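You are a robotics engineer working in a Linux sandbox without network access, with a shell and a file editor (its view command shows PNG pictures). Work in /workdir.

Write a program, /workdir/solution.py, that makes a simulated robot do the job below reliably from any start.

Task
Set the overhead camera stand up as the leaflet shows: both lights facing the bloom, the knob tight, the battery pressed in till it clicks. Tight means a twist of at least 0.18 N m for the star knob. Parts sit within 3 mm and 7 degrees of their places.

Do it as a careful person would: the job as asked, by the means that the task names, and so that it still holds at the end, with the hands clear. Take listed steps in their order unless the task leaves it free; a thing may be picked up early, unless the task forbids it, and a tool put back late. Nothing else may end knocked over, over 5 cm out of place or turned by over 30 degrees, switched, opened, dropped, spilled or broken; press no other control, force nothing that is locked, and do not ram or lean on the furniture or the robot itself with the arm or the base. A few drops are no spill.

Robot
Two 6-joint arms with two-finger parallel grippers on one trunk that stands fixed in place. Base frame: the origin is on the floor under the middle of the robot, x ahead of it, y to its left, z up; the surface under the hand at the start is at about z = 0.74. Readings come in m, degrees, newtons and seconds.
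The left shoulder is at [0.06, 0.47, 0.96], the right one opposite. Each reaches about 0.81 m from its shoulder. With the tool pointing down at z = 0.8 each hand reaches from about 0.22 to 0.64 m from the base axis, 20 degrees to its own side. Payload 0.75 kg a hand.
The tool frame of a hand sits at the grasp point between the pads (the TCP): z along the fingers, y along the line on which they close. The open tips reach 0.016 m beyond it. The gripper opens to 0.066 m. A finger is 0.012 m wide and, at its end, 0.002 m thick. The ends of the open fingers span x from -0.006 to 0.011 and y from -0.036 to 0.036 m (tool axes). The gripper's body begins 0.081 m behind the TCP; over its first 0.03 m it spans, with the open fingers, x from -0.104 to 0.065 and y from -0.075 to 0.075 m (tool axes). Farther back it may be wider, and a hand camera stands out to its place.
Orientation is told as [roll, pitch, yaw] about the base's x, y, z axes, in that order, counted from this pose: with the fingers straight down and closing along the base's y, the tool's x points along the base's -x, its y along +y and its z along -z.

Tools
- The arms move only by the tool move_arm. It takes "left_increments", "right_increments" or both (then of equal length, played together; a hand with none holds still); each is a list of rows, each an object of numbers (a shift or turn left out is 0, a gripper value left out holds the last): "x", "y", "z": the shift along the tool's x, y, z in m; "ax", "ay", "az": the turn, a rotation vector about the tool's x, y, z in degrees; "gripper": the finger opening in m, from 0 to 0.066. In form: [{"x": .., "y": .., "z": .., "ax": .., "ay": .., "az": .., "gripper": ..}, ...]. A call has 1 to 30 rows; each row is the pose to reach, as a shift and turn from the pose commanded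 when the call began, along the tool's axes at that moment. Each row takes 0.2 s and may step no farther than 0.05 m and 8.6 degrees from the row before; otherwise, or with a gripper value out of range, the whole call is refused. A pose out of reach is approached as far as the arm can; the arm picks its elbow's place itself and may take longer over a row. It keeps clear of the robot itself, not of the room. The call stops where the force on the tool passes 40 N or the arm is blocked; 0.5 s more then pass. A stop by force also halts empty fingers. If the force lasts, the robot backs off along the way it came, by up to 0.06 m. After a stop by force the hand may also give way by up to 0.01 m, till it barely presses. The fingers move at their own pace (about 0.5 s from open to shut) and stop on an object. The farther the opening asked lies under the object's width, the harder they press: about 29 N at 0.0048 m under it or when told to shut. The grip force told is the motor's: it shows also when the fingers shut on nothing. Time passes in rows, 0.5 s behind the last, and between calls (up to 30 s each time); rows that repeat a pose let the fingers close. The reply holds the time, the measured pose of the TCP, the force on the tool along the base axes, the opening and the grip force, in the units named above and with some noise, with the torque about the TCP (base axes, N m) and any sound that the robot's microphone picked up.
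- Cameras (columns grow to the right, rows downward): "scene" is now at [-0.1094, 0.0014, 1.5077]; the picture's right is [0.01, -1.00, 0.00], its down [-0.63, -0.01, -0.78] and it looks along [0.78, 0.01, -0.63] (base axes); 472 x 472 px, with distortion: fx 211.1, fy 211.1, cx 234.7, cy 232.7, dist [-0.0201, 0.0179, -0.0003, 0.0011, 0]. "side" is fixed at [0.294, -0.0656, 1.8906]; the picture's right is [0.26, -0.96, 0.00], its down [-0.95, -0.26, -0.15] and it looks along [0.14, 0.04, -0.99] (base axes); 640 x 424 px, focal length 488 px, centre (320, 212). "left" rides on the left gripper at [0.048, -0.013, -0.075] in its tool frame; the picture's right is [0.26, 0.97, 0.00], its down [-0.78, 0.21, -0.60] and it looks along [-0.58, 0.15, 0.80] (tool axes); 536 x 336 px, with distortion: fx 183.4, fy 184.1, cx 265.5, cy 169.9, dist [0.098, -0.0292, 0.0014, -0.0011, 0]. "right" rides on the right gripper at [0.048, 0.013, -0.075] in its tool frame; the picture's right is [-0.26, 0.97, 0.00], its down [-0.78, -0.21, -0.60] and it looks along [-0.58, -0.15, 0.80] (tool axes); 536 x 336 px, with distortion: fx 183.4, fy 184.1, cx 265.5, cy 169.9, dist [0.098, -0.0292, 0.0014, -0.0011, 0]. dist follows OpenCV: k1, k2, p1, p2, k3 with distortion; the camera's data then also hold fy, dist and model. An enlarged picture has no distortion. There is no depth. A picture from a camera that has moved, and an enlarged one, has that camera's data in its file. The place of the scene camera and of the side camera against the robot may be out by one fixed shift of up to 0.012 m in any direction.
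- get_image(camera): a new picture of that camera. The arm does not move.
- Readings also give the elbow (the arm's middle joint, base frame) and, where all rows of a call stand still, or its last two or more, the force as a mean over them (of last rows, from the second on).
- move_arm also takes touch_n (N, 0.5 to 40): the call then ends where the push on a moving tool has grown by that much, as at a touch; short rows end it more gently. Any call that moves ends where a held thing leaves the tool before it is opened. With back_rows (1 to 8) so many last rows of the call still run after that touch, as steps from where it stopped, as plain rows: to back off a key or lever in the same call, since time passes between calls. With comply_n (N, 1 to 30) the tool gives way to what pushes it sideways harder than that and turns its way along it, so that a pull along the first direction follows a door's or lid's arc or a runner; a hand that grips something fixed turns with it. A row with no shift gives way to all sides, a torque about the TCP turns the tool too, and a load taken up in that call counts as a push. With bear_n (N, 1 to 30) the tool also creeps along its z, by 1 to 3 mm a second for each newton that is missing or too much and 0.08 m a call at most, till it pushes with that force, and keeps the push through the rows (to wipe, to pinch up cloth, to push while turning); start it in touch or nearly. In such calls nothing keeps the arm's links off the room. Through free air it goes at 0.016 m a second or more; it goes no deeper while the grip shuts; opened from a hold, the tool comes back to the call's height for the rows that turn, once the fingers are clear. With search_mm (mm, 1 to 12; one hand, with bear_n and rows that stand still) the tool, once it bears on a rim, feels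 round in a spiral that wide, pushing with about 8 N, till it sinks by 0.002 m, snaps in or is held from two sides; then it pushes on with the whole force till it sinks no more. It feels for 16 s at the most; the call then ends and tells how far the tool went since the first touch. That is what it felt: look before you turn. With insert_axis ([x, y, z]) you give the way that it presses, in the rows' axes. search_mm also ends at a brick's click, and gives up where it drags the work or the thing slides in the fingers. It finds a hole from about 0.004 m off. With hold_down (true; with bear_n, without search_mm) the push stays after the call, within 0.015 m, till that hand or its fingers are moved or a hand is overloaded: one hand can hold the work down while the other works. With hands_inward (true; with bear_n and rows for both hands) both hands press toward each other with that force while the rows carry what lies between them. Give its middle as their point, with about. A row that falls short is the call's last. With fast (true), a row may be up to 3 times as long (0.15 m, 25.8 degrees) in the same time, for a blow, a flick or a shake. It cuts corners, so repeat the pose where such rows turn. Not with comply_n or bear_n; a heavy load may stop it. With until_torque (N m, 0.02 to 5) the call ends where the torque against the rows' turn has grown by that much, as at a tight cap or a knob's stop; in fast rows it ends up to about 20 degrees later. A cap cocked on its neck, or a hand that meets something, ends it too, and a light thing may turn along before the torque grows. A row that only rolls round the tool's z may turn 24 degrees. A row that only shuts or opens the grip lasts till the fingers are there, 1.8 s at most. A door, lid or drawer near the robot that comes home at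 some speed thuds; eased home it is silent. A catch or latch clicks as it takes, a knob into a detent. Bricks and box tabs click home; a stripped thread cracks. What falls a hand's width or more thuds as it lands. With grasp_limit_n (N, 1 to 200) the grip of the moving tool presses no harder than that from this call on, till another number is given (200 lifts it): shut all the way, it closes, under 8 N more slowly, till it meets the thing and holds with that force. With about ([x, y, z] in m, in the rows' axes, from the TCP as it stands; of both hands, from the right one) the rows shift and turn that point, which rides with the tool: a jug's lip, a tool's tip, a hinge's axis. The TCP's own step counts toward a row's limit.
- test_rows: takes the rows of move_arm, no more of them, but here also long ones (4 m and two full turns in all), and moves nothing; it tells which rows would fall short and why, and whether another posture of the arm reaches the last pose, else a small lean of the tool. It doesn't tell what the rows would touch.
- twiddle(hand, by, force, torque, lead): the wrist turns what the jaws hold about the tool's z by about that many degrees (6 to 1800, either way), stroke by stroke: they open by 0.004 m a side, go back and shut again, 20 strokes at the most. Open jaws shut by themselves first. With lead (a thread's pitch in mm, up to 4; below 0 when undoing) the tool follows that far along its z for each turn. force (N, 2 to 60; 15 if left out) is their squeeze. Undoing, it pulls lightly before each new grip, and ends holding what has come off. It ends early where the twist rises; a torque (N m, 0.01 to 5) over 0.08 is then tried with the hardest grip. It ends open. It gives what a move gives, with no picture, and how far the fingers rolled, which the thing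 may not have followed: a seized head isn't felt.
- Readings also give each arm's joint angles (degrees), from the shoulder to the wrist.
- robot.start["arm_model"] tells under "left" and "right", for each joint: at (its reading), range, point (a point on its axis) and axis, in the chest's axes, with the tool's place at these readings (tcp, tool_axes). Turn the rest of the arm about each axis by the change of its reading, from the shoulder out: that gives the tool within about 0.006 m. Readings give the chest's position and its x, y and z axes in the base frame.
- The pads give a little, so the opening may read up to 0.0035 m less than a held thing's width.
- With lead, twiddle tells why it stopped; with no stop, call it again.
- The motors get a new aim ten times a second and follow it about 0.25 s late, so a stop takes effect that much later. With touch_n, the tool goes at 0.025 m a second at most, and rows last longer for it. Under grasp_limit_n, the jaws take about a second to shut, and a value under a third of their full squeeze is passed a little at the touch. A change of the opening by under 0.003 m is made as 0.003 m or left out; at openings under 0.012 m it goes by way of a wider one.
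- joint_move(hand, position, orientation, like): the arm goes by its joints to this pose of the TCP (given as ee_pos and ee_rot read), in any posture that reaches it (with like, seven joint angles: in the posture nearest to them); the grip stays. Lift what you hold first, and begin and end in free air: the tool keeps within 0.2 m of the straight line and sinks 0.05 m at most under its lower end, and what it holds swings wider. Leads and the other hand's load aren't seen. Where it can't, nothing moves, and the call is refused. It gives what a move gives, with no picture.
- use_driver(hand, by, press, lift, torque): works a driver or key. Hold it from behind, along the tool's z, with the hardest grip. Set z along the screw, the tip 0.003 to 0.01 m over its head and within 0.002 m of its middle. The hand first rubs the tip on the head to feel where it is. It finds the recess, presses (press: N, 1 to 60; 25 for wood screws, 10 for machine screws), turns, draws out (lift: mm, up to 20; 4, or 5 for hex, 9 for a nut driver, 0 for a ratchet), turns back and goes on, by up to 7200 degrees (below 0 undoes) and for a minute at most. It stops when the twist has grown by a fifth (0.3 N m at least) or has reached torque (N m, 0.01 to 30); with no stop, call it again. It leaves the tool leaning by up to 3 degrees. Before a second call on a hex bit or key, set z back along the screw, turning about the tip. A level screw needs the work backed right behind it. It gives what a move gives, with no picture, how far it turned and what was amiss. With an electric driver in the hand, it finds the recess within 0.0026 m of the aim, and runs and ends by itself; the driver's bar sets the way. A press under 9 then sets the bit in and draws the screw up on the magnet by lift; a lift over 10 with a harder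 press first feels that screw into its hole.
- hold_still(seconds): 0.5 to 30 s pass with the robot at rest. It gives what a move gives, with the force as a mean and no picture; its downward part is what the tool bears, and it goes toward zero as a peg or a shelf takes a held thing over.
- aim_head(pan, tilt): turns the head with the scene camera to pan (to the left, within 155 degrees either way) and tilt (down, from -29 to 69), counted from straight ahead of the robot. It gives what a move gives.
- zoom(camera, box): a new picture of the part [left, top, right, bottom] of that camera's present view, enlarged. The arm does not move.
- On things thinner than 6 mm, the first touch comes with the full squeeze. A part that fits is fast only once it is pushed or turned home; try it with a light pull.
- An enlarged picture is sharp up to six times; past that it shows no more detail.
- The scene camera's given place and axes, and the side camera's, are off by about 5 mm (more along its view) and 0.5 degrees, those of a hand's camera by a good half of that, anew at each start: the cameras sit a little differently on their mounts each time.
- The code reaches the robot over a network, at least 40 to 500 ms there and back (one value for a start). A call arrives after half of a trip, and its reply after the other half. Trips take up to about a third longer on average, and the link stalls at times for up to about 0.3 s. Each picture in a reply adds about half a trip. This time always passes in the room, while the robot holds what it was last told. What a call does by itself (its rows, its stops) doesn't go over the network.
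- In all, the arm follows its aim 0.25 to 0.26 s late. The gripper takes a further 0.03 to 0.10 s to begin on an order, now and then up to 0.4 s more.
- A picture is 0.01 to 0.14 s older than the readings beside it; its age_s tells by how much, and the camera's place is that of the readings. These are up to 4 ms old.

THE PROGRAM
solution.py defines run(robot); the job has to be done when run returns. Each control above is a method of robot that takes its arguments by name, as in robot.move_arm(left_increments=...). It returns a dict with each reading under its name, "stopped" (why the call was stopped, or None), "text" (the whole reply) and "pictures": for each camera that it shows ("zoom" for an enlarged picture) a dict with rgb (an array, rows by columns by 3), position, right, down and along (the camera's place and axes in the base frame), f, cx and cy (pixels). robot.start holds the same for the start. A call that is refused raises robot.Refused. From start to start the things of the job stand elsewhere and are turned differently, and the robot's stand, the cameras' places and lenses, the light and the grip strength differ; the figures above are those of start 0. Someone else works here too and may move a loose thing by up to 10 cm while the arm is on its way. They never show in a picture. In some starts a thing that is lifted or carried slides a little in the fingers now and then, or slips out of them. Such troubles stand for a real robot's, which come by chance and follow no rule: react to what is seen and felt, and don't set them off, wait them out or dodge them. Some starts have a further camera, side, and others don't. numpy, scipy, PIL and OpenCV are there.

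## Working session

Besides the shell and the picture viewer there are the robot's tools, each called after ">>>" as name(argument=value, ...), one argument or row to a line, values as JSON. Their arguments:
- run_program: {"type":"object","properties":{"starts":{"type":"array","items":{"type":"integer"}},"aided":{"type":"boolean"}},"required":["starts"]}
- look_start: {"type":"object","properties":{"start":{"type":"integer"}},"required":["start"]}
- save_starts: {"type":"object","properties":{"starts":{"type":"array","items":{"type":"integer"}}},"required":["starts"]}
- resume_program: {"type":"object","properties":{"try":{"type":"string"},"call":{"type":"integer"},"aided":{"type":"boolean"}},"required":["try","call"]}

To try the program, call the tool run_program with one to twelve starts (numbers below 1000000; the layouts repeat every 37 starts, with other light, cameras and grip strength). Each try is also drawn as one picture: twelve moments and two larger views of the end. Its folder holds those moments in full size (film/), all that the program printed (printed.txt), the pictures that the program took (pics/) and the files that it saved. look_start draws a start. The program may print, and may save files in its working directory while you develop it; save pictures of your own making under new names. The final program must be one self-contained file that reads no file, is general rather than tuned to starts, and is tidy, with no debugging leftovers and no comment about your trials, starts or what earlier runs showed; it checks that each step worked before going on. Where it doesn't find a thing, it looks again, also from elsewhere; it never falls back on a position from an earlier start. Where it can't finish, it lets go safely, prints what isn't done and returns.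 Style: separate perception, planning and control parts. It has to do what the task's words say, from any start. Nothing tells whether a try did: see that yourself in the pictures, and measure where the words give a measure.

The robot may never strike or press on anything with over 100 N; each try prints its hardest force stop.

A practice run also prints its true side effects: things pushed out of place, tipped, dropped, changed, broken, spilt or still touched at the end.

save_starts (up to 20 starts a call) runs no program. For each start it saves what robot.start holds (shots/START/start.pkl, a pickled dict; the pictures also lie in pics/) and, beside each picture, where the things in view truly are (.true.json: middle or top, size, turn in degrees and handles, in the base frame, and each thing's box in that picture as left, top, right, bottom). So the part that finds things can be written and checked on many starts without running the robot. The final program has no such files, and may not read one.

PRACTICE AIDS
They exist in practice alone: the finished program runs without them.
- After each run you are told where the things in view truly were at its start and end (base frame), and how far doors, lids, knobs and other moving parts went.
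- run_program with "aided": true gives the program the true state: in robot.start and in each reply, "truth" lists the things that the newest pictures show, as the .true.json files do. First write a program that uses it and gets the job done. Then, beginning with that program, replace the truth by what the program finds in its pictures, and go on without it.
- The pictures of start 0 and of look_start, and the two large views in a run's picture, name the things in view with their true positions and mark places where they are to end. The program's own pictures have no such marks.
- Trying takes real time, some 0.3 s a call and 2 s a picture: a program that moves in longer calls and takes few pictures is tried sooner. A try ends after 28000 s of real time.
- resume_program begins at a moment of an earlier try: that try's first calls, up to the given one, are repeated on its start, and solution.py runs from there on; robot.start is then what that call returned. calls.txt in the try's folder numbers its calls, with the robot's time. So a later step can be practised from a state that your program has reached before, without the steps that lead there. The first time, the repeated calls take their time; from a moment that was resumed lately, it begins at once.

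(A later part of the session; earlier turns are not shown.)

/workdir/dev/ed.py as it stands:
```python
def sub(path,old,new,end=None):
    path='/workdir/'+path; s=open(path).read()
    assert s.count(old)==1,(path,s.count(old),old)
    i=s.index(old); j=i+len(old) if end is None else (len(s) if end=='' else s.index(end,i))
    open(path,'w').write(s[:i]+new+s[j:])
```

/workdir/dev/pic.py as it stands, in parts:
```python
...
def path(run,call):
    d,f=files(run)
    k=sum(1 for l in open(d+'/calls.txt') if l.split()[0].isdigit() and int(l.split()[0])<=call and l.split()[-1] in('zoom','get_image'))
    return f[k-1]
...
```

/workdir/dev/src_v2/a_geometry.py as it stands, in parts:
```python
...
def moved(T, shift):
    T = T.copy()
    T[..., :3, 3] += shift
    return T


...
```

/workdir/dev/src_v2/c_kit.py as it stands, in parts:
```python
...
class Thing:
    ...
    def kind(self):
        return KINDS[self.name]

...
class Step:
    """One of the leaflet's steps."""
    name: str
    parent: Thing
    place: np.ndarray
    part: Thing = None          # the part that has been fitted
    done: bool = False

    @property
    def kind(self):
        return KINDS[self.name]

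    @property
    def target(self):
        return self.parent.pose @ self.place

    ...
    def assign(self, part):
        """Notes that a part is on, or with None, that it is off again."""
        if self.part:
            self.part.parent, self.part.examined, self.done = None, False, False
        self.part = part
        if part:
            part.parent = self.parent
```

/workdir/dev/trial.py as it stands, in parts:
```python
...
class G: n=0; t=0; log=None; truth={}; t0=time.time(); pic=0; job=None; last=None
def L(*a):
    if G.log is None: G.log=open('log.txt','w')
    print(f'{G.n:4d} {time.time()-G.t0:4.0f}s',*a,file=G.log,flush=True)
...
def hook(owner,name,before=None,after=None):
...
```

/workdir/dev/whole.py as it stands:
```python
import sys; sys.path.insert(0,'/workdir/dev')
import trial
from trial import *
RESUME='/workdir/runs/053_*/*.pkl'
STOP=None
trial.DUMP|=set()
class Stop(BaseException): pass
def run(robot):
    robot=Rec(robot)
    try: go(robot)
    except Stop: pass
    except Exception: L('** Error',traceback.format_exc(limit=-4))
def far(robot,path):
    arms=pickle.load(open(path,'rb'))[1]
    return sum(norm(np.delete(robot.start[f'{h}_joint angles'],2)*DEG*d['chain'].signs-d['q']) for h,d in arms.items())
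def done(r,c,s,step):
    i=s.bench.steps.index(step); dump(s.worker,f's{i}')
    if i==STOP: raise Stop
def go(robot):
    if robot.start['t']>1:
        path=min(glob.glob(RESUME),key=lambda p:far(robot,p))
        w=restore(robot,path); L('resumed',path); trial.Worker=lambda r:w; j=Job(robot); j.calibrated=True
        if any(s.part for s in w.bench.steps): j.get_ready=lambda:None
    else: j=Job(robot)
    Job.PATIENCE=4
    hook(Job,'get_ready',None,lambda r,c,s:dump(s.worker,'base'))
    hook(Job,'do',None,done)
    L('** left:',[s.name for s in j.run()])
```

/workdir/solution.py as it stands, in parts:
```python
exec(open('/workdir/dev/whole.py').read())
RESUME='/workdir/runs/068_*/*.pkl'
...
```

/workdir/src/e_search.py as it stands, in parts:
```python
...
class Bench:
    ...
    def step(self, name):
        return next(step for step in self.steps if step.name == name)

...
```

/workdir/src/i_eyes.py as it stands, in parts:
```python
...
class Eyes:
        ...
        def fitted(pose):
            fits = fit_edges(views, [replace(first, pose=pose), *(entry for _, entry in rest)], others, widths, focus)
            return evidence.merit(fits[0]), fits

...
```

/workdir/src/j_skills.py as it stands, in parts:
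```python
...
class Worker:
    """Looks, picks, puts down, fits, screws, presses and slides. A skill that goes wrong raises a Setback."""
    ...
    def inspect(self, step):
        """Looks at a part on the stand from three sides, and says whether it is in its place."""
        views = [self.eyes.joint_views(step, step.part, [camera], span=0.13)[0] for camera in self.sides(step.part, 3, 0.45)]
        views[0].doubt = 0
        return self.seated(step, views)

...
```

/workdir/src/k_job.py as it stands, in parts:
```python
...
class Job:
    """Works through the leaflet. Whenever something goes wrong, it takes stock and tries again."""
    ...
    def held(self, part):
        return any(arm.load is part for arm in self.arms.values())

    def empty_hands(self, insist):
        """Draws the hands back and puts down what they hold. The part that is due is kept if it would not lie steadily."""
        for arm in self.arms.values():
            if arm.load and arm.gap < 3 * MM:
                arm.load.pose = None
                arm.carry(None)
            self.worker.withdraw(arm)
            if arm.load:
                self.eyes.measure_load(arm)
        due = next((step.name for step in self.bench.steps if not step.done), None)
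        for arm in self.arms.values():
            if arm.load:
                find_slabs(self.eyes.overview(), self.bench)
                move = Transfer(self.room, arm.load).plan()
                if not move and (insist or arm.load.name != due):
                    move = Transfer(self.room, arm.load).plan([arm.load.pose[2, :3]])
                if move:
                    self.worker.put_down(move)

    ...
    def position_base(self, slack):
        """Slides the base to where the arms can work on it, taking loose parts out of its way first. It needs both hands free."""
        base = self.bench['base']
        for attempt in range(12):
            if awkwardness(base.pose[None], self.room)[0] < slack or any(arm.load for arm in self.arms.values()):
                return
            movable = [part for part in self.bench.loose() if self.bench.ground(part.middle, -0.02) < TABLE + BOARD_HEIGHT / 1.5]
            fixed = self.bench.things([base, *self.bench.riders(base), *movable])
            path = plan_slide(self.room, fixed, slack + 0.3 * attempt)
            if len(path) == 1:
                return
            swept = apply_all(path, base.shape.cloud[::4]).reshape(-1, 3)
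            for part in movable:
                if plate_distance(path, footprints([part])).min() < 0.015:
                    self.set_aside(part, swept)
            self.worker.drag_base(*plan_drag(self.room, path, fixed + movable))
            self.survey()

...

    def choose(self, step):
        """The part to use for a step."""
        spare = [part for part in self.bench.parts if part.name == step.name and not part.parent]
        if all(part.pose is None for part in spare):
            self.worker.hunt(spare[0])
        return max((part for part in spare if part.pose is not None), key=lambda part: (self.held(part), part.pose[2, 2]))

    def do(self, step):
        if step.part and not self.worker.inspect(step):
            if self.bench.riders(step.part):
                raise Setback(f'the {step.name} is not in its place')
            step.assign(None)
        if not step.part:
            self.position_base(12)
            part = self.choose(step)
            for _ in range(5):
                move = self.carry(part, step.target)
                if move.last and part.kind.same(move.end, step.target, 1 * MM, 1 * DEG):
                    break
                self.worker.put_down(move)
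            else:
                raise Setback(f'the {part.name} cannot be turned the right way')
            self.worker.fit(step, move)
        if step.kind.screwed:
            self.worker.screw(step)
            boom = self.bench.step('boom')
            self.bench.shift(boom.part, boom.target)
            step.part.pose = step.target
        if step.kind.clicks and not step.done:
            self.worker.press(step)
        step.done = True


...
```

>>> resume_program(
  try="068_start344",
  call=366,
  aided=true,
)

```text
start 344: the program ran to its end; ended at 1023 s after 240 calls; force stops 0; side effects: none; picture: runs/077_start344/film.png
truly, at the start (base frame, m): camera stand base middle [0.461, 0.03, 0.762], turned -60.0 degrees; turntable plinth middle [0.305, 0.265, 0.768], turned -90.0 degrees; sample bloom middle [0.305, 0.35, 0.769], turned -90.0 degrees; mini panel light middle [0.494, -0.225, 0.791], turned -91.0 degrees; mini panel light middle [0.275, -0.101, 0.748], turned 164.0 degrees; square column middle [0.485, 0.3, 0.845], turned -90.0 degrees; boom arm middle [0.402, 0.42, 0.772], turned -90.0 degrees; counterweight middle [0.384, 0.489, 0.75], turned 15.0 degrees; cube camera middle [0.291, -0.427, 0.764], turned -118.0 degrees; microphone middle [0.531, -0.426, 0.77], turned -128.0 degrees; star knob middle [0.491, 0.236, 0.771], turned -94.0 degrees; camera battery middle [0.308, -0.228, 0.765], turned -108.0 degrees; camera gear board middle [0.423, -0.284, 0.753], turned -91.0 degrees; stand parts board middle [0.405, 0.34, 0.764], turned -90.0 degrees
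truly, at the end (base frame, m): camera stand base middle [0.354, -0.018, 0.762], turned -7.0 degrees; turntable plinth middle [0.349, -0.057, 0.76], turned 37.0 degrees; sample bloom middle [0.349, -0.057, 0.781], turned -5.0 degrees; mini panel light middle [0.443, -0.068, 0.799], turned 173.0 degrees; mini panel light middle [0.255, -0.046, 0.799], turned -7.0 degrees; square column middle [0.362, 0.047, 0.837], turned -97.0 degrees; boom arm middle [0.448, 0.377, 0.772], turned -91.0 degrees; counterweight middle [0.384, 0.489, 0.75], turned 15.0 degrees; cube camera middle [0.291, -0.427, 0.764], turned -118.0 degrees; microphone middle [0.531, -0.426, 0.77], turned -128.0 degrees; star knob middle [0.491, 0.236, 0.771], turned -94.0 degrees; camera battery middle [0.308, -0.228, 0.765], turned -108.0 degrees; stand parts board middle [0.405, 0.34, 0.764], turned -90.0 degrees; camera gear board middle [0.422, -0.284, 0.753], turned -91.0 degrees
```

```bash
cd /workdir; for r in runs/07[5-7]_*; do echo $r; grep "\*\*\|measure_\|  joint\|thread\|== s\| ! " $r/log.txt | cut -c1-170; done
```

```text
runs/075_start353
 550    0s == step column
 571   19s ** slid 36.24377176835747
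 581   34s    refit measure_joint 0.28 | column s0.74 n354 d[ 0.2 -0.3 -0.2  0.1 -0.8  0.6] | base s0.81 n1049 d[-0.3 -0.   1.6 -0.1 -0.1 -0.2] [err [-3.2 -3.4 39.1] tilt
 581   34s   joint column [-0.9  0.3 55.7] [ 0.2 -0.5  0.8] entry 35 gap 19.2 [err [-3.2 -3.4 39.1] tilt 0/1]
 585   36s    refit measure_joint 0.22 | column s0.82 n162 d[-0.2 -0.  -4.6  0.  -0.2  0.2] | base s0.81 n631 d[-0.2 -0.1  0.7 -0.  -0.  -0. ] [err [-3.7 -3.7 35.3] tilt 
 585   37s   joint column [ 0.   0.  35.2] [0.2 0.  0.4] entry 35 gap 19.2 [err [-3.7 -3.7 35.3] tilt 0/0]
 591   42s    thread 3 miss 0.7 z 0.7
 595   49s    refit measure_joint 0.18 REGAIN | column s0.84 n136 d[ 0.2 -0.   0.   0.   0.4 -0.1] | base s0.81 n612 d[ 0.9 -0.8 -0.1 -0.   0.  -0.3] [err [-3.3 -4.2 34.8
 595   49s   joint column [-0.1  0.1 33.8] [0.  0.1 0.1] entry 35 gap 19.2 [err [-3.3 -4.2 34.8] tilt 0/0]
 601   54s    refit measure_joint 0.25 | column s0.82 n180 d[-0.3 -0.1 -4.2  0.2 -0.1 -0.1] | base s0.83 n616 d[-0.1 -0.   0.3 -0.   0.  -0.1] [err [-3.3 -3.7 30.4] tilt 
 601   54s   joint column [-0.   0.1 35.1] [ 0.3  0.  -0.2] entry 35 gap 19.2 [err [-3.3 -3.7 30.4] tilt 0/0]
 609   61s    thread 7 miss 1.1 z -1.8
 613   68s    refit measure_joint 0.19 REGAIN | column s0.86 n133 d[ 0.1  0.1 -0.  -0.3 -0.2  0.1] | base s0.82 n605 d[ 0.4 -0.1 -0.2 -0.   0.  -0.1] [err [-3.4 -4.  30.7
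 613   68s   joint column [-0.5  0.4 29.7] [-0.  -0.   0.4] entry 35 gap 19.2 [err [-3.4 -4.  30.7] tilt 0/0]
 622   85s    refit measure_joint 0.15 REGAIN | column s0.82 n126 d[-5.3  1.9  0.   0.6  1.5  1.1] | base s0.83 n612 d[ 0.3 -0.1 -0.4 -0.   0.  -0.1] [err [-2.7 -4.  18.7
 622   85s   joint column [-0.6  0.3 18.1] [-0.1  0.2  1.2] entry 35 gap 0.0 [err [-2.7 -4.  18.7] tilt 0/0]
 622   85s ** Setback: the column is not in its place.
 641   98s == step column
 648  105s    refit measure_joint 0.28 | column s0.63 n536 d[-1.2 -0.8 -1.5  0.  -0.4 -1. ] | base s0.82 n651 d[-0.8 -0.3 -0.5  0.   0.   0.1] [err [-3.9 -4.7 17.3] tilt 
 648  105s   joint column [-0.1 -0.1 17.1] [-0.1 -0.2  0.1] entry 35 gap 0.0 [err [-3.9 -4.7 17.3] tilt 0/0]
 648  105s ** inspect column False
 654  114s ** Setback: the column is not where it was.
 667  124s == step column
 673  131s ** Setback: the column is not where it was.
 686  144s == step column
 694  159s ** Setback: the column is not where it was.
 695  161s ** left: ['column', 'boom', 'knob', 'counterweight', 'camera', 'battery', 'microphone']
runs/076_start352
 432    0s == step column
 451   20s ** slid 59.550818114411875
 462   38s    refit measure_joint 0.30 REGAIN | column s0.70 n607 d[ -0.9  -1.7 -56.3   2.3   4.6   0.7] | base s0.86 n791 d[ 0.2  0.2  0.8 -0.1  0.  -0.3] [err [1.2 0.6 
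 462   38s   joint column [ 2.3 -6.  36.4] [0.4 2.3 0. ] entry 35 gap 19.3 [err [1.2 0.6 1.1] tilt 2/2]
 466   43s    refit measure_joint 0.26 | column s0.70 n208 d[-0.1 -0.  -0.5  0.  -0.3 -0.2] | base s0.87 n636 d[-0.4  0.1  0.  -0.  -0.   0. ] [err [1.8 0.5 0.7] tilt 1/1
 466   43s   joint column [-2.4  1.1 35.8] [0.2 0.6 0.1] entry 35 gap 19.3 [err [1.8 0.5 0.7] tilt 1/1]
 474   49s    thread 7 miss 1.6 z 0.8
 482   55s    thread 7 miss 1.4 z 0.4
 489   60s    thread 5 miss 0.9 z 0.6
 493   67s    refit measure_joint 0.27 | column s0.70 n219 d[-0.6 -0.5  0.5 -0.9  0.6 -0.3] | base s0.85 n641 d[ 0.1  0.2 -0.2 -0.  -0.  -0. ] [err [1.5 0.5 0.9] tilt 1/2
 493   67s   joint column [-0.3 -2.2 35.3] [-1.2  0.4 -0.2] entry 35 gap 19.3 [err [1.5 0.5 0.9] tilt 1/2]
 499   70s    refit measure_joint 0.20 | column s0.67 n200 d[ 0.1 -0.1  0.  -0.   0.1 -0.3] | base s0.87 n642 d[-0.4  0.1  0.  -0.  -0.   0. ] [err [0.6 0.4 0.3] tilt 0/1
 499   70s   joint column [ 0.8 -1.5 41.7] [-0.1  0.1 -0.5] entry 35 gap 19.3 [err [0.6 0.4 0.3] tilt 0/1]
 507   76s    thread 7 miss 2.0 z 0.5
 516   82s    thread 7 miss 1.5 z 0.5
 527   90s    thread 7 miss 1.5 z 0.7
 532   96s    refit measure_joint 0.25 | column s0.71 n199 d[-1.6 -0.   0.5  0.1  2.6 -0.2] | base s0.83 n633 d[ 0.  -0.1  0.  -0.  -0.  -0. ] [err [1.3 0.5 1.1] tilt 2/3
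 532   97s   joint column [-3.  -0.6 35.6] [-0.2  2.3 -0.4] entry 35 gap 19.3 [err [1.3 0.5 1.1] tilt 2/3]
 540  105s    refit measure_joint 0.22 | column s0.68 n231 d[-0.1 -0.2  0.2 -0.3 -0.1 -0.2] | base s0.82 n644 d[-0.2  0.  -0.4 -0.  -0.  -0. ] [err [1.5 0.8 1.2] tilt 0/1
 540  105s   joint column [ 0.1 -0.3 43. ] [-0.2 -0.1 -0.4] entry 35 gap 19.3 [err [1.5 0.8 1.2] tilt 0/1]
 546  110s    thread 6 miss 0.7 z -0.6
 550  117s    refit measure_joint 0.15 REGAIN | column s0.61 n213 d[ 1.2 -0.2 -0.  -0.3 -3.  -0.3] | base s0.79 n630 d[-0.2 -0.2 -0.2 -0.  -0.   0. ] [err [0.5 0.5 0.9] t
 550  117s   joint column [-1.3  0.8 21.9] [-0.  -1.7 -0. ] entry 35 gap 19.3 [err [0.5 0.5 0.9] tilt 2/3]
 559  133s    refit measure_joint 0.16 REGAIN | column s0.65 n205 d[-0.1  0.2  0.7  0.8  0.3  0.1] | base s0.76 n696 d[-0.1 -0.1 -0.1 -0.  -0.  -0.1] [err [0.4 0.5 2.1] t
 559  133s   joint column [-0.5  0.1  2.2] [ 0.7  0.4 -0.1] entry 35 gap 0.0 [err [0.4 0.5 2.1] tilt 1/0]
 559  133s == saved s4
runs/077_start344
 366    0s == step column
 385   18s ** slid 44.317942968427396
 395   34s    refit measure_joint -0.14 FAIL REGAIN | column s0.34 n655 d[-0.   2.3 -1.3  1.8 -0.8  0.3] | base s0.82 n1135 d[-0.5 -0.1 -1.  -0.1  0.1  0. ] [err [ 5.7 -0
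 395   34s   joint column [ 0.1  4.6 56.4] [0.4 0.3 0.5] entry 35 gap 19.4 [err [ 5.7 -0.6 43.9] tilt 1/16]
 395   34s ** Setback: the column or its place does not show.
 397   39s    refit measure_load -0.10 FAIL REGAIN | column s0.36 n288 d[ 0.3  5.4  1.4 -0.8 -0.6 -0.4] [err [ 5.7 -0.6 44.9] tilt 1/17]
 430   65s == step column
 439   84s    refit measure_joint 0.15 REGAIN | column s0.48 n321 d[-1.5 -1.5 -0.1  3.3 -3.5 -0.9] | base s0.86 n1150 d[ 1.7  0.3  0.5 -0.1  0.1 -0.2] [err [ 7.9 -2.1 45.
 439   84s   joint column [11.2 23.1 60.3] [ 7.1 -4.  -1.2] entry 35 gap 20.1 [err [ 7.9 -2.1 45.2] tilt 8/18]
 443   91s    refit measure_joint -0.19 FAIL REGAIN | column s0.17 n173 d[ 0.5 -0.1 -0.2  0.2  0.9  0. ] | base s0.85 n556 d[-0.1 -1.5  0.2 -0.   0.  -0. ] [err [11.4 -0.
 443   91s   joint column [13.2 20.1 42.1] [ 3.  -0.9  0.1] entry 35 gap 21.3 [err [11.4 -0.3 44.8] tilt 3/22]
 443   91s ** Setback: the column or its place does not show.
 447   97s    refit measure_load -0.02 REGAIN | column s0.68 n77 d[ 1.8 -1.4 -0.4  2.1  3.5  0.2] [err [14.1  0.5 44. ] tilt 7/22]
 479  119s == step column
 488  135s    refit measure_joint -0.14 FAIL REGAIN | column s0.29 n576 d[-0.4  4.9 -6.4 -3.   0.1  0.2] | base s0.81 n1160 d[ 1.3 -0.   0.2 -0.   0.   0. ] [err [ 6.5 -1
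 488  135s   joint column [ 1.2 -0.2 57.8] [ 0.2 -0.2  0.2] entry 35 gap 19.4 [err [ 6.5 -1.3 44.3] tilt 0/20]
 488  135s ** Setback: the column or its place does not show.
 490  139s    refit measure_load 0.07 FAIL REGAIN | column s0.30 n387 d[ 10.2 -16.2 -27.    4.7 -18.4 -12.9] [err [ 6.5 -1.3 44.3] tilt 0/21]
 507  152s    refit measure_load -0.16 FAIL REGAIN | column s0.27 n201 d[-5.8  6.7 -2.9 -8.7 -7.4  1.8] [err [ 8.8  1.7 44.4] tilt 2/21]
 531  170s == step column
 549  186s    refit measure_load 0.68 | column s0.91 n317 d[-0.1 -0.2 -0.3 -0.5  0.9  0.6] [err [ 5.   7.  -1.7] tilt 90/90]
 552  191s    refit measure_load 0.70 | column s0.88 n342 d[ 0.4  0.1  0.  -0.4  0.3  0. ] [err [ 6.5  5.4 -1.4] tilt 89/89]
 575  209s    refit measure_load 0.57 | column s0.92 n244 d[ 0.3  0.2  0.6 -0.2  0.7  0.3] [err [5.4 5.  0.2] tilt 90/90]
 584  219s    refit measure_joint 0.39 | column s0.85 n688 d[ 0.4  0.6 -0.5 -0.3  0.1 -0.5] | base s0.84 n1016 d[ 1.8  0.3 -0.2 -0.1  0.  -0. ] [err [ 5.5  3.7 -0.3] tilt
 584  219s   joint column [-4.   1.9 53.5] [ 0.4  0.5 -0.4] entry 35 gap 19.4 [err [ 5.5  3.7 -0.3] tilt 1/1]
 588  221s    refit measure_joint 0.43 | column s0.88 n397 d[ 0.   0.   0.8 -0.1  0.  -0.1] | base s0.81 n474 d[-0.4  0.  -0.3 -0.   0.   0.1] [err [ 5.4  3.5 -0.3] tilt 
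 588  221s   joint column [-0.4  1.1 40.9] [ 0.4  0.4 -0.2] entry 35 gap 19.4 [err [ 5.4  3.5 -0.3] tilt 1/1]
 593  224s    thread 5 miss 0.5 z -2.0
 597  230s    refit measure_joint 0.41 | column s0.85 n329 d[-0.6  1.9 -0.4 -4.5 -0.7  0.6] | base s0.81 n445 d[ 0.1 -0.2 -0.  -0.   0.   0.1] [err [6.  3.4 0.3] tilt 4/4
 597  230s   joint column [-0.4 -0.7 23.6] [-3.4 -1.   0.3] entry 35 gap 19.4 [err [6.  3.4 0.3] tilt 4/4]
 606  245s    refit measure_joint 0.40 | column s0.85 n308 d[-0.8 -1.   0.9  0.2 -0.2  0.3] | base s0.83 n481 d[-0.5 -0.4  0.1 -0.   0.  -0.1] [err [4.9 3.2 1.3] tilt 0/0
 606  245s   joint column [-0.1  0.2  1.3] [ 0.3 -0.4  0.2] entry 35 gap 0.0 [err [4.9 3.2 1.3] tilt 0/0]
 606  245s == saved s4
```

```bash
cd /workdir; grep -n "^def find_part" -A200 src/e_search.py | cut -d- -f2- | head -130; sed -n 186,234p src/c_kit.py; grep -n "^class Bench" -A75 src/c_kit.py | cut -d- -f2-
```

```text
314:def find_part(views, thing, bench, near=None, within=0.06, off_base=False):
    """Searches the views for a part, anywhere or near a point; gives the best fit and its score, or None and 0."""
    kind, shape, eye = thing.kind, thing.shape, views[0].eye
    others = bench.bodies([thing, *bench.slabs.values()]) + [(bench['base'].shape if off_base else SOCKETS, bench['base'].pose)]
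    evidence = Evidence(views, thing, np.array([0.45, 0, TABLE]) if near is None else near, bench, others)
    pixels, heart = evidence.peaks(7 if near is None else 3)
    seeds, holders = views[0].on_level(pixels, TABLE + 0.012), bench.holders(thing.name)
    if near is not None:
        seeds = np.vstack([near, seeds[norm(seeds - near, axis=1) < within + norm(heart - shape.middle)]])
        holders = [pose for pose in holders if norm(apply(pose, shape.middle) - near) < within]
    rests = np.array([twin[:3, :3].T @ rest for rest in kind.rests for twin in kind.twins()])

    def lowered(poses):
        """The poses moved along the line of sight till they lie on the ground."""
        for _ in range(2):
            sight = apply_all(poses, shape.middle[None])[:, 0] - eye
            poses = moved(poses, sight * (-bench.heights(shape, poses) / sight[:, 2])[:, None])
        return poses

    def score(poses):
        poses = lowered(poses) if len(views) == 1 else poses
        level = np.arccos(np.clip((poses[:, 2, :3] @ rests.T).max(1), -1, 1))
        height = bench.heights(shape, poses)
        odd = 0.15 * np.minimum(level, 0.8) + 3 * np.minimum(np.abs(height), 0.05) + 20 * np.maximum(-height - 3 * MM, 0)
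        return poses, evidence.scores(poses, 3) - odd - disbelief(poses)

    def disbelief(poses):
        middles = apply_all(poses, shape.middle[None])[:, 0]
        return sum((0.4 * (norm(middles - mirage, axis=1) < 0.04) for mirage in thing.mirages if near is None), 0 * middles[:, 0])

    starts = []
    for seed, rest in itertools.product(seeds, kind.lies):
        rotations = np.array([rz(turn) @ swing(rest, EZ) for turn in np.arange(36) * np.pi / 18])
        poses = lowered(frames(rotations, seed - rotations @ heart))
        starts += list(poses[evidence.scores(poses, 3).reshape(4, 9).argmax(1) + 9 * np.arange(4)])
    candidates = []
    if starts:
        reach = max(0.25 * shape.radius, 7 * MM)
        poses, scores = climb(score, np.array(starts), heart, (reach, reach, 0.7 * reach), (0.25, 0.25, 0.3), 6, 16, 0.4)
        poses, scores = climb(score, poses[np.argsort(-scores)[:20]], heart, (reach / 2,) * 3, (0.25, 0.25, 0.25), 16, 20, 0.1)
        for pose in poses[np.argsort(-scores)]:
            if len(candidates) < 5 and not any(thing.kind.same(pose, other.pose, 3 * MM, 15 * DEG) for other in candidates):
                candidates.append(Fit(shape, pose, shifted_to(spread((5 * MM, 5 * MM, 2 * MM), 8 * DEG), pose[:3, :3] @ shape.middle)))
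    if near is not None and thing.pose is not None:
        candidates.append(guess(thing, 3 * MM, 4 * DEG))
    loose = len(candidates)
    holders = sorted(holders, key=lambda pose: -evidence.scores(pose[None])[0])[:4]
    candidates += [Fit(shape, pose, spread(1.5 * MM, (1.5 * DEG, 1.5 * DEG, 8 * DEG))) for pose in holders]
    best = (None, 0)
    for i, candidate in enumerate(candidates):
        fit, = fit_edges(views, [candidate], bench.bodies([thing]), (3, 1.5) if len(views) == 1 else (7, 4, 2))
        merit = evidence.merit(fit) + 0.25 * (i >= loose) - 0.1 * ramp((rests @ fit.pose[2, :3]).max(), 0, -1)
        merit -= disbelief(fit.pose[None])[0]
        if merit > best[1]:
            best = (fit, merit)
    return best


SEARCH_ORDER = ('boom', 'plinth', 'bloom', 'knob', 'column', 'counterweight', 'camera', 'battery', 'light', 'microphone')


def still_there(view, part, bench):
    """Whether a view of the whole table shows a part at the pose that is noted for it."""
    fit, = fit_edges([view], [guess(part, 2 * MM, 2 * DEG)], bench.bodies([part]), (3, 1.5))
    merit = Evidence([view], part, part.middle, bench).merit(fit)
    return merit > 0.45 and part.kind.same(fit.pose, part.pose, 4 * MM, 6 * DEG)


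382:def find_parts(view, bench, parts):
    """Searches a view of the whole table for the parts, the plainest first; those that do not show get no pose."""
    parts = [part for part in parts if part.pose is None or not still_there(view, part, bench)]
    for part in parts:
        part.pose, part.examined = None, False
    for off_base, part in itertools.product((True, False), sorted(parts, key=lambda part: SEARCH_ORDER.index(part.name))):
        if part.pose is None:
            fit, merit = find_part([view], part, bench, off_base=off_base)
            part.pose = fit.pose if merit > 0.1 else None
SOCKETS = with_sockets(Shape()).finish(200)
SOCKET, BOOM_HOLE, TENON = np.array([0, 65, 25]) * MM, np.array([0, 27.5, 6]) * MM, 156 * MM    # middles, in base, boom and column

# The leaflet's steps in order: the part, what it goes on, and its place there. The lights' faces are on their +x.
LEAFLET = (('plinth', 'base', at(0, -40, 10)),
           ('bloom', 'plinth', at(0, 0, 7)),
           ('light', 'base', at(96, -40, 12, turn=np.pi)),
           ('light', 'base', at(-96, -40, 12)),
           ('column', 'base', at(0, 65, 10)),
           ('boom', 'column', at(0, -27.5, 150)),
           ('knob', 'column', at(0, 0, 162)),
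           ('counterweight', 'boom', at(0, 83.5, 12)),
           ('camera', 'boom', at(0, -77.5, -2)),
           ('battery', 'camera', at(0, 0, 30)),
           ('microphone', 'boom', at(0, -24.5, 2)))

# The holders on the boards, in which parts may stand.
HOLDERS = {'plinth': [('parts board', at(75, -100, 18))],
           'bloom': [('parts board', at(-10, -100, 5))],
           'column': [('parts board', at(40, 80, 18))],
           'counterweight': [('parts board', at(75, -25, 18))],
           'knob': [('parts board', at(-5, -20, 18))],
           'light': [('gear board', at(x, 70, 4, turn=turn)) for x in (-60, 60) for turn in (0, np.pi)],
           'camera': [('gear board', at(-55, -65, 4, turn=turn)) for turn in np.arange(12) * np.pi / 12],
           'battery': [('gear board', at(25, 0, 18))],
           'microphone': [('gear board', at(70, -75, 8))]}


@dataclass(eq=False)
class Thing:
    name: str
    pose: np.ndarray = None     # None while it is not known where it is
    parent: 'Thing' = None      # what it sits on, once it is fitted
    examined: bool = False      # whether its pose comes from a close look
    mirages: tuple = ()         # places where it seemed to be but was not

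    @property
    def kind(self):
        return KINDS[self.name]

    @property
    def shape(self):
        return self.kind.shape

    @property
    def middle(self):
        return apply(self.pose, self.shape.middle)
```

```bash
cd /workdir; grep -n "^class Bench" -A110 src/*.py | cut -d- -f3- | grep -v "^$" | head -110
```

```text
src/e_search.py:64:class Bench:
    """What is known of the table and of all that stands on it."""
    def __init__(self):
        self.slabs = {name: Thing(name) for name in SLABS}
        self.parts = [Thing(name) for name, _, _ in LEAFLET]
        self.steps = [Step(name, self[parent], place) for name, parent, place in LEAFLET]
        self.front = self.wall = self.leaflet = self.bare = None
    def __getitem__(self, name):
        return self.slabs.get(name) or next(part for part in self.parts if part.name == name)
    def step(self, name):
        return next(step for step in self.steps if step.name == name)
    def things(self, but=()):
        return [thing for thing in [*self.slabs.values(), *self.parts] if thing.pose is not None and thing not in but]
    def bodies(self, but=()):
        return [(thing.shape, thing.pose) for thing in self.things(but)]
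    def loose(self, but=()):
        """The parts whose places are known and that are not fitted yet."""
        return [part for part in self.parts if part.pose is not None and not part.parent and part not in but]
    def neighbours(self, part, pose, within):
        """The loose parts that are within a distance of a part at a pose, the nearest first."""
        gaps = {other: clearance([(other.shape, other.pose)], [(part.shape, pose)]) for other in self.loose([part])}
        return sorted((other for other in gaps if gaps[other] < within), key=gaps.get)
    def burdens(self, part):
        """The loose parts that would be raised or toppled if a part were lifted."""
        def gap(other, lift):
            return clearance([(other.shape, other.pose)], [(part.shape, moved(part.pose, lift * EZ))])
        return [other for other in self.neighbours(part, part.pose, 0.02)
                if min(gap(other, lift) for lift in (0.006, 0.012, 0.02, 0.03, 0.04)) < min(gap(other, 0), 0) - 1.5 * MM]
    def riders(self, thing):
        """All the parts that are fitted on a thing."""
        return [rider for part in self.parts if part.parent is thing for rider in [part, *self.riders(part)]]
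    def shift(self, thing, pose):
        """Moves a thing together with all that is fitted on it."""
        for rider in self.riders(thing):
            rider.pose = pose @ inv(thing.pose) @ rider.pose
        thing.pose = pose
    def ground(self, points, margin=0.0):
        """The height of the table, or of the slab on it, under each point."""
        heights = np.full(points.shape[:-1], TABLE)
        for slab in self.slabs.values():
            if slab.pose is not None:
                top = slab.shape.solids[0].corners.max(0) + (margin, margin, 0)
                local = (points[..., :2] - slab.pose[:2, 3]) @ slab.pose[:2, :2]
                heights[(np.abs(local[..., 0]) < top[0]) & (np.abs(local[..., 1]) < top[1])] = TABLE + top[2]
        return heights
    def heights(self, shape, poses):
        """How far a shape is above the ground at each of the poses."""
        points = apply_all(poses, shape.outline)
        return (points[..., 2] - self.ground(points, -2 * MM)).min(1)
    def inside(self, points):
        """How far the points lie from the table's front edge and from the wall."""
        return np.minimum(points[..., 0] - self.front, points[..., 1] - self.wall)
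    def holders(self, name):
        return [self.slabs[board].pose @ place for board, place in HOLDERS.get(name, ()) if self.slabs[board].pose is not None]
    def clutter(self, but):
        """Points on the table, in plan, that nothing should be put on: parts, rims, holes, cloths."""
        points = [apply(thing.pose, thing.shape.edge_points if thing.name in BOARDS else thing.shape.cloud) for thing in self.things(but)]
        points += [pose[None, :3, 3] for name in HOLDERS for pose in self.holders(name)]
        covered = self.bare.places(np.argwhere(cv2.morphologyEx((self.bare.grid < 0.5).astype(np.uint8), cv2.MORPH_OPEN, disc(6))))
        return np.vstack([np.vstack(points)[:, :2], covered[self.ground(covered) == TABLE][::3]])
    def foreign(self, view):
        """Which pixels show something off the table, or the leaflet."""
        pixels = np.stack(np.meshgrid(*(np.arange(0, n, 8) for n in view.size)), -1) + 3.5
        points = view.on_level(pixels, TABLE)
        off = (self.inside(points) < 0.004) | (points[..., 1] > 0.66) | (points[..., 0] > 0.95)
        off = np.kron(off, np.ones((8, 8), bool))[:view.size[1], :view.size[0]]
        return off | view.silhouette([(self.leaflet, np.eye(4))] if self.leaflet else [])
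def find_table(view, bench):
    """Finds the table's front edge, the wall at its right, the bare wood and the leaflet."""
    palette = view.palette
    bench.bare = Overhead(view, palette['wood'])
    places = bench.bare.places(np.stack(np.indices(bench.bare.grid.shape), -1))
    x, y = places[:, 0, 0], places[0, :, 1]
    rises = Overhead(view, palette['wood'] * (palette.tones[..., 2] + 1.5)).rises(0, 0)[:, np.abs(y) < 0.45]
    rises = np.percentile(rises, (30, 45, 60), axis=1).mean(0) * (x > 0.1) * (x < 0.34)
    bench.front = x[rises >= 0.7 * rises.max()][-1]
    wooden = cv2.blur(bench.bare.grid, (3, 3))[(x > bench.front + 0.05) & (x < 0.95)] > 0.5
    bench.wall = np.median(y[wooden.argmax(1)])
    paper = (Overhead(view, palette['white']).grid > 0.5) & (bench.inside(places) > 0.03) & (y < 0.6)
    paper = (paper & (bench.ground(np.dstack([places, paper]), 0.02) == TABLE)).astype(np.uint8)
    paper = cv2.morphologyEx(cv2.morphologyEx(paper, cv2.MORPH_OPEN, disc(1)), cv2.MORPH_CLOSE, disc(2))
    outlines = cv2.findContours(paper, cv2.RETR_EXTERNAL, cv2.CHAIN_APPROX_SIMPLE)[0]
    sheet = places[cv2.morphologyEx(cv2.drawContours(paper, outlines, -1, 1, -1), cv2.MORPH_OPEN, disc(12)) > 0]
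    if len(sheet):
        foot = cv2.convexHull((sheet[sheet[:, 0] < sheet[:, 0].min() + 0.15] / MM).astype(np.float32))
        heights = TABLE / MM + np.array([0, 270])
        bench.leaflet = Shape(30).prism(cv2.approxPolyDP(foot, 5, True)[:, 0], heights, 'white', lean=90).finish(100)
def flat(pose):
    return frame(rz(heading(pose)), [*pose[:2, 3], TABLE])
```

```bash
cd /workdir; python3 - <<'E'
import sys; sys.path.insert(0,'dev')
from ed import sub
sub('src/c_kit.py','''    done: bool = False
''','''    begun: bool = False         # whether a part has been brought to its place
    done: bool = False
''')
sub('src/k_job.py','''    def choose(self, step):
        """The part to use for a step."""
        spare = [part for part in self.bench.parts if part.name == step.name and not part.parent]
''','''    def spare(self, step):
        return [part for part in self.bench.parts if part.name == step.name and not part.parent]

    def seek_in_place(self, step):
        """A part that went missing as it was being fitted may have fallen into its place. If so, it counts as fitted."""
        part = next((part for part in self.spare(step) if (part.pose is None or part.mirages) and not self.held(part)), None)
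        if part:
            last_known, part.pose = part.pose, moved(step.target, step.kind.proud / 2 * EZ)
            step.assign(part)
            if not self.worker.inspect(step):
                step.assign(None)
                part.pose, step.begun = last_known, False

    def choose(self, step):
        """The part to use for a step."""
        spare = self.spare(step)
''')
sub('src/k_job.py','''        if not step.part:
            self.position_base(12)
''','''        if step.begun and not step.part and not any(arm.load for arm in self.arms.values()):
            self.seek_in_place(step)
        if not step.part:
            self.position_base(12)
''')
sub('src/k_job.py',''' if (part.pose is None or part.mirages) and not self.held(part)), None)''',''' if part.pose is None or part.mirages), None)''')
sub('src/k_job.py','''            self.worker.fit(step, move)
''','''            step.begun = True
            self.worker.fit(step, move)
''')
sub('src/k_job.py','''not step.part and not any(arm.load for arm in self.arms.values()):''','''not step.part and self.hands_free():''')
sub('src/k_job.py',''' < slack or any(arm.load for arm in self.arms.values()):''',''' < slack or not self.hands_free():''')
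sub('src/k_job.py','''    def empty_hands(self, insist):
''','''    def hands_free(self):
        return not any(arm.load for arm in self.arms.values())

    def empty_hands(self, insist):
''')
E
dev/build.sh; python3 dev/unused.py | head -3
cat > dev/land.py <<'E'
exec(open('/workdir/dev/whole.py').read())
real_do=Job.do; tested=set()
def do(self,step):
    i=self.bench.steps.index(step)
    if i not in tested and self.hands_free() and not step.part:
        tested.add(i); part=self.spare(step)[0]; keep=part.mirages; part.mirages=(np.zeros(3),)
        self.seek_in_place(step); L('** EMPTY',step.name,'WRONG' if step.part else 'ok'); part.mirages=keep
        if step.part: step.assign(None); part.pose=None
    real_do(self,step)
real_fit=Worker.fit
def fit(self,step,move):
    real_fit(self,step,move)
    part,done,pose=step.part,step.done,step.part.pose; others=[p for p in G.job.spare(step)]; keep=[(p.pose,p.mirages) for p in others]
    step.assign(None); part.pose=None; sp=Job.spare; Job.spare=lambda s,st:[part]
    try: G.job.seek_in_place(step)
    finally: Job.spare=sp
    L('** FULL',step.name,'ok' if step.part else 'MISSED')
    if not step.part: part.pose=pose; step.assign(part)
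    step.done=done
Job.do=do; Worker.fit=fit
hook(Job,'run',lambda s:setattr(G,'job',s),None)
E
cp dev/land.py solution.py
```

```text
2928 solution.py
longest 138 0
['"""What is known of a sort of part. Its z runs up from its foot as it sits in the finished stand."""', 'scatter, so two joints do the aiming, with a run-up from above, and then the shoulder alone does the', '"""Places the column by the loose boom, which shows far better: it runs from its socket through the ']
```

>>> run_program(
  starts=[369,368,353,363,356,361],
  aided=true,
)

```text
start 369: the program ran to its end; ended at 2092 s after 1020 calls; force stops 0; side effects: none; picture: runs/078_start369/film.png
truly, at the start (base frame, m): camera stand base middle [0.476, -0.013, 0.762], turned -116.0 degrees; turntable plinth middle [0.315, 0.281, 0.768], turned 32.0 degrees; sample bloom middle [0.35, 0.353, 0.769], turned -96.0 degrees; mini panel light middle [0.571, -0.273, 0.791], turned -79.0 degrees; mini panel light middle [0.496, -0.506, 0.754], turned -55.0 degrees; square column middle [0.524, 0.286, 0.845], turned -96.0 degrees; boom arm middle [0.454, 0.413, 0.772], turned -96.0 degrees; counterweight middle [0.445, 0.273, 0.768], turned -142.0 degrees; cube camera middle [0.354, -0.309, 0.764], turned -125.0 degrees; microphone middle [0.386, -0.459, 0.75], turned 20.0 degrees; star knob middle [0.429, 0.34, 0.771], turned -96.0 degrees; camera battery middle [0.606, -0.4, 0.765], turned -30.0 degrees; stand parts board middle [0.449, 0.334, 0.764], turned -96.0 degrees; camera gear board middle [0.514, -0.346, 0.753], turned -79.0 degrees
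truly, at the end (base frame, m): camera stand base middle [0.358, -0.026, 0.762], turned 0.0 degrees; turntable plinth middle [0.358, -0.066, 0.76], turned -172.0 degrees; sample bloom middle [0.358, -0.066, 0.781], turned 75.0 degrees; mini panel light middle [0.452, -0.066, 0.799], turned -180.0 degrees; mini panel light middle [0.262, -0.066, 0.799], turned 0.0 degrees; square column middle [0.357, 0.038, 0.837], turned 0.0 degrees; boom arm middle [0.357, 0.01, 0.914], turned 0.0 degrees; counterweight middle [0.357, 0.094, 0.923], turned -161.0 degrees; cube camera middle [0.357, -0.068, 0.92], turned 0.0 degrees; microphone middle [0.357, -0.015, 0.93], turned 70.0 degrees; star knob middle [0.357, 0.037, 0.925], turned -49.0 degrees; camera battery middle [0.357, -0.068, 0.942], turned 179.0 degrees

start 368: the program ran to its end; ended at 2395 s after 1139 calls; force stops 0; side effects: none; picture: runs/078_start368/film.png
truly, at the start (base frame, m): camera stand base middle [0.473, -0.077, 0.762], turned -132.0 degrees; turntable plinth middle [0.325, 0.193, 0.768], turned 61.0 degrees; sample bloom middle [0.351, 0.27, 0.769], turned -87.0 degrees; mini panel light middle [0.548, -0.329, 0.791], turned -95.0 degrees; mini panel light middle [0.659, -0.503, 0.748], turned -49.0 degrees; square column middle [0.533, 0.229, 0.845], turned -87.0 degrees; boom arm middle [0.427, 0.4, 0.769], turned 133.0 degrees; counterweight middle [0.47, 0.165, 0.768], turned 10.0 degrees; cube camera middle [0.474, -0.555, 0.763], turned 12.0 degrees; microphone middle [0.311, -0.537, 0.75], turned -50.0 degrees; star knob middle [0.643, 0.335, 0.755], turned -132.0 degrees; camera battery middle [0.477, -0.292, 0.765], turned 86.0 degrees; camera gear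 board middle [0.474, -0.383, 0.753], turned -95.0 degrees; stand parts board middle [0.452, 0.265, 0.764], turned -87.0 degrees; camera stand leaflet middle [0.771, -0.328, 0.873], turned -85.0 degrees
truly, at the end (base frame, m): camera stand base middle [0.363, -0.036, 0.762], turned -2.0 degrees; turntable plinth middle [0.362, -0.076, 0.76], turned 76.0 degrees; sample bloom middle [0.361, -0.076, 0.781], turned -21.0 degrees; mini panel light middle [0.456, -0.079, 0.799], turned 178.0 degrees; mini panel light middle [0.267, -0.072, 0.799], turned -2.0 degrees; square column middle [0.365, 0.029, 0.837], turned -92.0 degrees; boom arm middle [0.364, 0.001, 0.914], turned -2.0 degrees; counterweight middle [0.367, 0.085, 0.922], turned -13.0 degrees; cube camera middle [0.36, -0.077, 0.92], turned -2.0 degrees; microphone middle [0.363, -0.024, 0.931], turned 99.0 degrees; star knob middle [0.365, 0.028, 0.925], turned -172.0 degrees; camera battery middle [0.36, -0.077, 0.943], turned 178.0 degrees

start 353: the program ran to its end; ended at 2224 s after 1013 calls; force stops 0; side effects: none; picture: runs/078_start353/film.png
truly, at the start (base frame, m): camera stand base middle [0.54, -0.001, 0.762], turned 34.0 degrees; turntable plinth middle [0.402, 0.28, 0.768], turned -95.0 degrees; sample bloom middle [0.409, 0.365, 0.769], turned -95.0 degrees; mini panel light middle [0.479, -0.409, 0.766], turned 88.0 degrees; mini panel light middle [0.395, -0.232, 0.772], turned 136.0 degrees; square column middle [0.584, 0.301, 0.845], turned -95.0 degrees; boom arm middle [0.477, 0.478, 0.77], turned -120.0 degrees; counterweight middle [0.674, 0.315, 0.757], turned -89.0 degrees; cube camera middle [0.565, -0.427, 0.765], turned -22.0 degrees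; microphone middle [0.356, -0.335, 0.75], turned -176.0 degrees; star knob middle [0.498, 0.244, 0.771], turned -40.0 degrees; camera battery middle [0.45, -0.304, 0.765], turned -111.0 degrees; camera gear board middle [0.521, -0.296, 0.753], turned -91.0 degrees; stand parts board middle [0.508, 0.347, 0.764], turned -95.0 degrees
truly, at the end (base frame, m): camera stand base middle [0.392, 0.0, 0.761], turned -2.0 degrees; turntable plinth middle [0.391, -0.04, 0.759], turned -79.0 degrees; sample bloom middle [0.391, -0.04, 0.78], turned -54.0 degrees; mini panel light middle [0.296, -0.036, 0.797], turned -2.0 degrees; mini panel light middle [0.485, -0.043, 0.799], turned 178.0 degrees; square column middle [0.394, 0.065, 0.836], turned -92.0 degrees; boom arm middle [0.391, 0.037, 0.913], turned -3.0 degrees; counterweight middle [0.396, 0.12, 0.921], turned 20.0 degrees; cube camera middle [0.388, -0.04, 0.919], turned -3.0 degrees; microphone middle [0.389, 0.012, 0.93], turned 91.0 degrees; star knob middle [0.393, 0.065, 0.924], turned 8.0 degrees; camera battery middle [0.387, -0.041, 0.942], turned 177.0 degrees

start 363: the program ran to its end; ended at 2265 s after 1071 calls; force stops 0; side effects: none; picture: runs/078_start363/film.png
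truly, at the start (base frame, m): camera stand base middle [0.533, 0.015, 0.762], turned -11.0 degrees; turntable plinth middle [0.361, 0.401, 0.768], turned 89.0 degrees; sample bloom middle [0.396, 0.335, 0.769], turned -74.0 degrees; mini panel light middle [0.587, -0.234, 0.791], turned -90.0 degrees; mini panel light middle [0.387, -0.46, 0.748], turned 156.0 degrees; square column middle [0.583, 0.337, 0.845], turned -74.0 degrees; boom arm middle [0.462, 0.45, 0.772], turned 33.0 degrees; counterweight middle [0.523, 0.247, 0.768], turned 40.0 degrees; cube camera middle [0.452, -0.238, 0.767], turned -90.0 degrees; microphone middle [0.521, -0.459, 0.75], turned -147.0 degrees; star knob middle [0.627, 0.465, 0.755], turned 121.0 degrees; camera battery middle [0.341, -0.266, 0.747], turned -95.0 degrees; camera gear board middle [0.517, -0.293, 0.753], turned -90.0 degrees
truly, at the end (base frame, m): camera stand base middle [0.391, -0.011, 0.761], turned -1.0 degrees; turntable plinth middle [0.389, -0.051, 0.759], turned -129.0 degrees; sample bloom middle [0.389, -0.051, 0.78], turned -51.0 degrees; mini panel light middle [0.484, -0.053, 0.799], turned 179.0 degrees; mini panel light middle [0.295, -0.049, 0.797], turned -1.0 degrees; square column middle [0.391, 0.053, 0.836], turned -91.0 degrees; boom arm middle [0.389, 0.026, 0.913], turned -2.0 degrees; counterweight middle [0.391, 0.109, 0.921], turned 20.0 degrees; cube camera middle [0.386, -0.052, 0.919], turned -2.0 degrees; microphone middle [0.388, 0.001, 0.93], turned 62.0 degrees; star knob middle [0.39, 0.053, 0.924], turned 70.0 degrees; camera battery middle [0.386, -0.053, 0.942], turned -1.0 degrees

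start 356: the program ran to its end; ended at 2097 s after 1050 calls; force stops 0; side effects: none; picture: runs/078_start356/film.png
truly, at the start (base frame, m): camera stand base middle [0.474, -0.018, 0.762], turned 15.0 degrees; turntable plinth middle [0.305, 0.215, 0.768], turned -90.0 degrees; sample bloom middle [0.305, 0.3, 0.769], turned -90.0 degrees; mini panel light middle [0.412, -0.489, 0.756], turned 90.0 degrees; mini panel light middle [0.563, -0.443, 0.748], turned -102.0 degrees; square column middle [0.485, 0.25, 0.845], turned -90.0 degrees; boom arm middle [0.464, 0.415, 0.771], turned -1.0 degrees; counterweight middle [0.406, 0.205, 0.768], turned -122.0 degrees; cube camera middle [0.334, -0.285, 0.767], turned -90.0 degrees; microphone middle [0.262, -0.509, 0.75], turned 178.0 degrees; star knob middle [0.318, 0.433, 0.755], turned -177.0 degrees; camera battery middle [0.406, -0.403, 0.765], turned 72.0 degrees; camera gear board middle [0.4, -0.339, 0.753], turned -90.0 degrees; stand parts board middle [0.405, 0.29, 0.764], turned -90.0 degrees; camera stand leaflet middle [0.754, -0.333, 0.873], turned -96.0 degrees
truly, at the end (base frame, m): camera stand base middle [0.366, -0.005, 0.762], turned -15.0 degrees; turntable plinth middle [0.356, -0.043, 0.76], turned -175.0 degrees; sample bloom middle [0.356, -0.043, 0.781], turned 7.0 degrees; mini panel light middle [0.448, -0.067, 0.799], turned 166.0 degrees; mini panel light middle [0.265, -0.02, 0.799], turned -15.0 degrees; square column middle [0.383, 0.057, 0.837], turned -105.0 degrees; boom arm middle [0.375, 0.031, 0.914], turned -15.0 degrees; counterweight middle [0.397, 0.111, 0.922], turned -27.0 degrees; cube camera middle [0.354, -0.045, 0.92], turned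 -15.0 degrees; microphone middle [0.368, 0.006, 0.931], turned -44.0 degrees; star knob middle [0.382, 0.057, 0.925], turned 176.0 degrees; camera battery middle [0.354, -0.045, 0.943], turned 166.0 degrees

start 361: the program ran to its end; ended at 2152 s after 1084 calls; force stops 0; side effects: none; picture: runs/078_start361/film.png
truly, at the start (base frame, m): camera stand base middle [0.478, 0.019, 0.762], turned -177.0 degrees; turntable plinth middle [0.305, 0.265, 0.768], turned -90.0 degrees; sample bloom middle [0.305, 0.35, 0.769], turned -90.0 degrees; mini panel light middle [0.501, -0.362, 0.766], turned -92.0 degrees; mini panel light middle [0.313, -0.459, 0.748], turned -153.0 degrees; square column middle [0.485, 0.3, 0.845], turned -90.0 degrees; boom arm middle [0.377, 0.457, 0.772], turned -88.0 degrees; counterweight middle [0.543, 0.365, 0.768], turned -101.0 degrees; cube camera middle [0.407, -0.455, 0.763], turned -105.0 degrees; microphone middle [0.276, -0.193, 0.75], turned 19.0 degrees; star knob middle [0.385, 0.345, 0.771], turned -90.0 degrees; camera battery middle [0.45, -0.342, 0.765], turned -66.0 degrees; camera gear board middle [0.445, -0.257, 0.753], turned -91.0 degrees; stand parts board middle [0.405, 0.34, 0.764], turned -90.0 degrees
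truly, at the end (base frame, m): camera stand base middle [0.359, 0.029, 0.762], turned -26.0 degrees; turntable plinth middle [0.341, -0.006, 0.76], turned -52.0 degrees; sample bloom middle [0.341, -0.006, 0.781], turned -26.0 degrees; mini panel light middle [0.426, -0.048, 0.799], turned 154.0 degrees; mini panel light middle [0.256, 0.034, 0.799], turned -26.0 degrees; square column middle [0.386, 0.087, 0.837], turned -116.0 degrees; boom arm middle [0.374, 0.062, 0.914], turned -27.0 degrees; counterweight middle [0.411, 0.137, 0.923], turned -131.0 degrees; cube camera middle [0.339, -0.007, 0.92], turned -27.0 degrees; microphone middle [0.362, 0.04, 0.931], turned 86.0 degrees; star knob middle [0.386, 0.087, 0.925], turned -17.0 degrees; camera battery middle [0.339, -0.007, 0.943], turned 154.0 degrees
```

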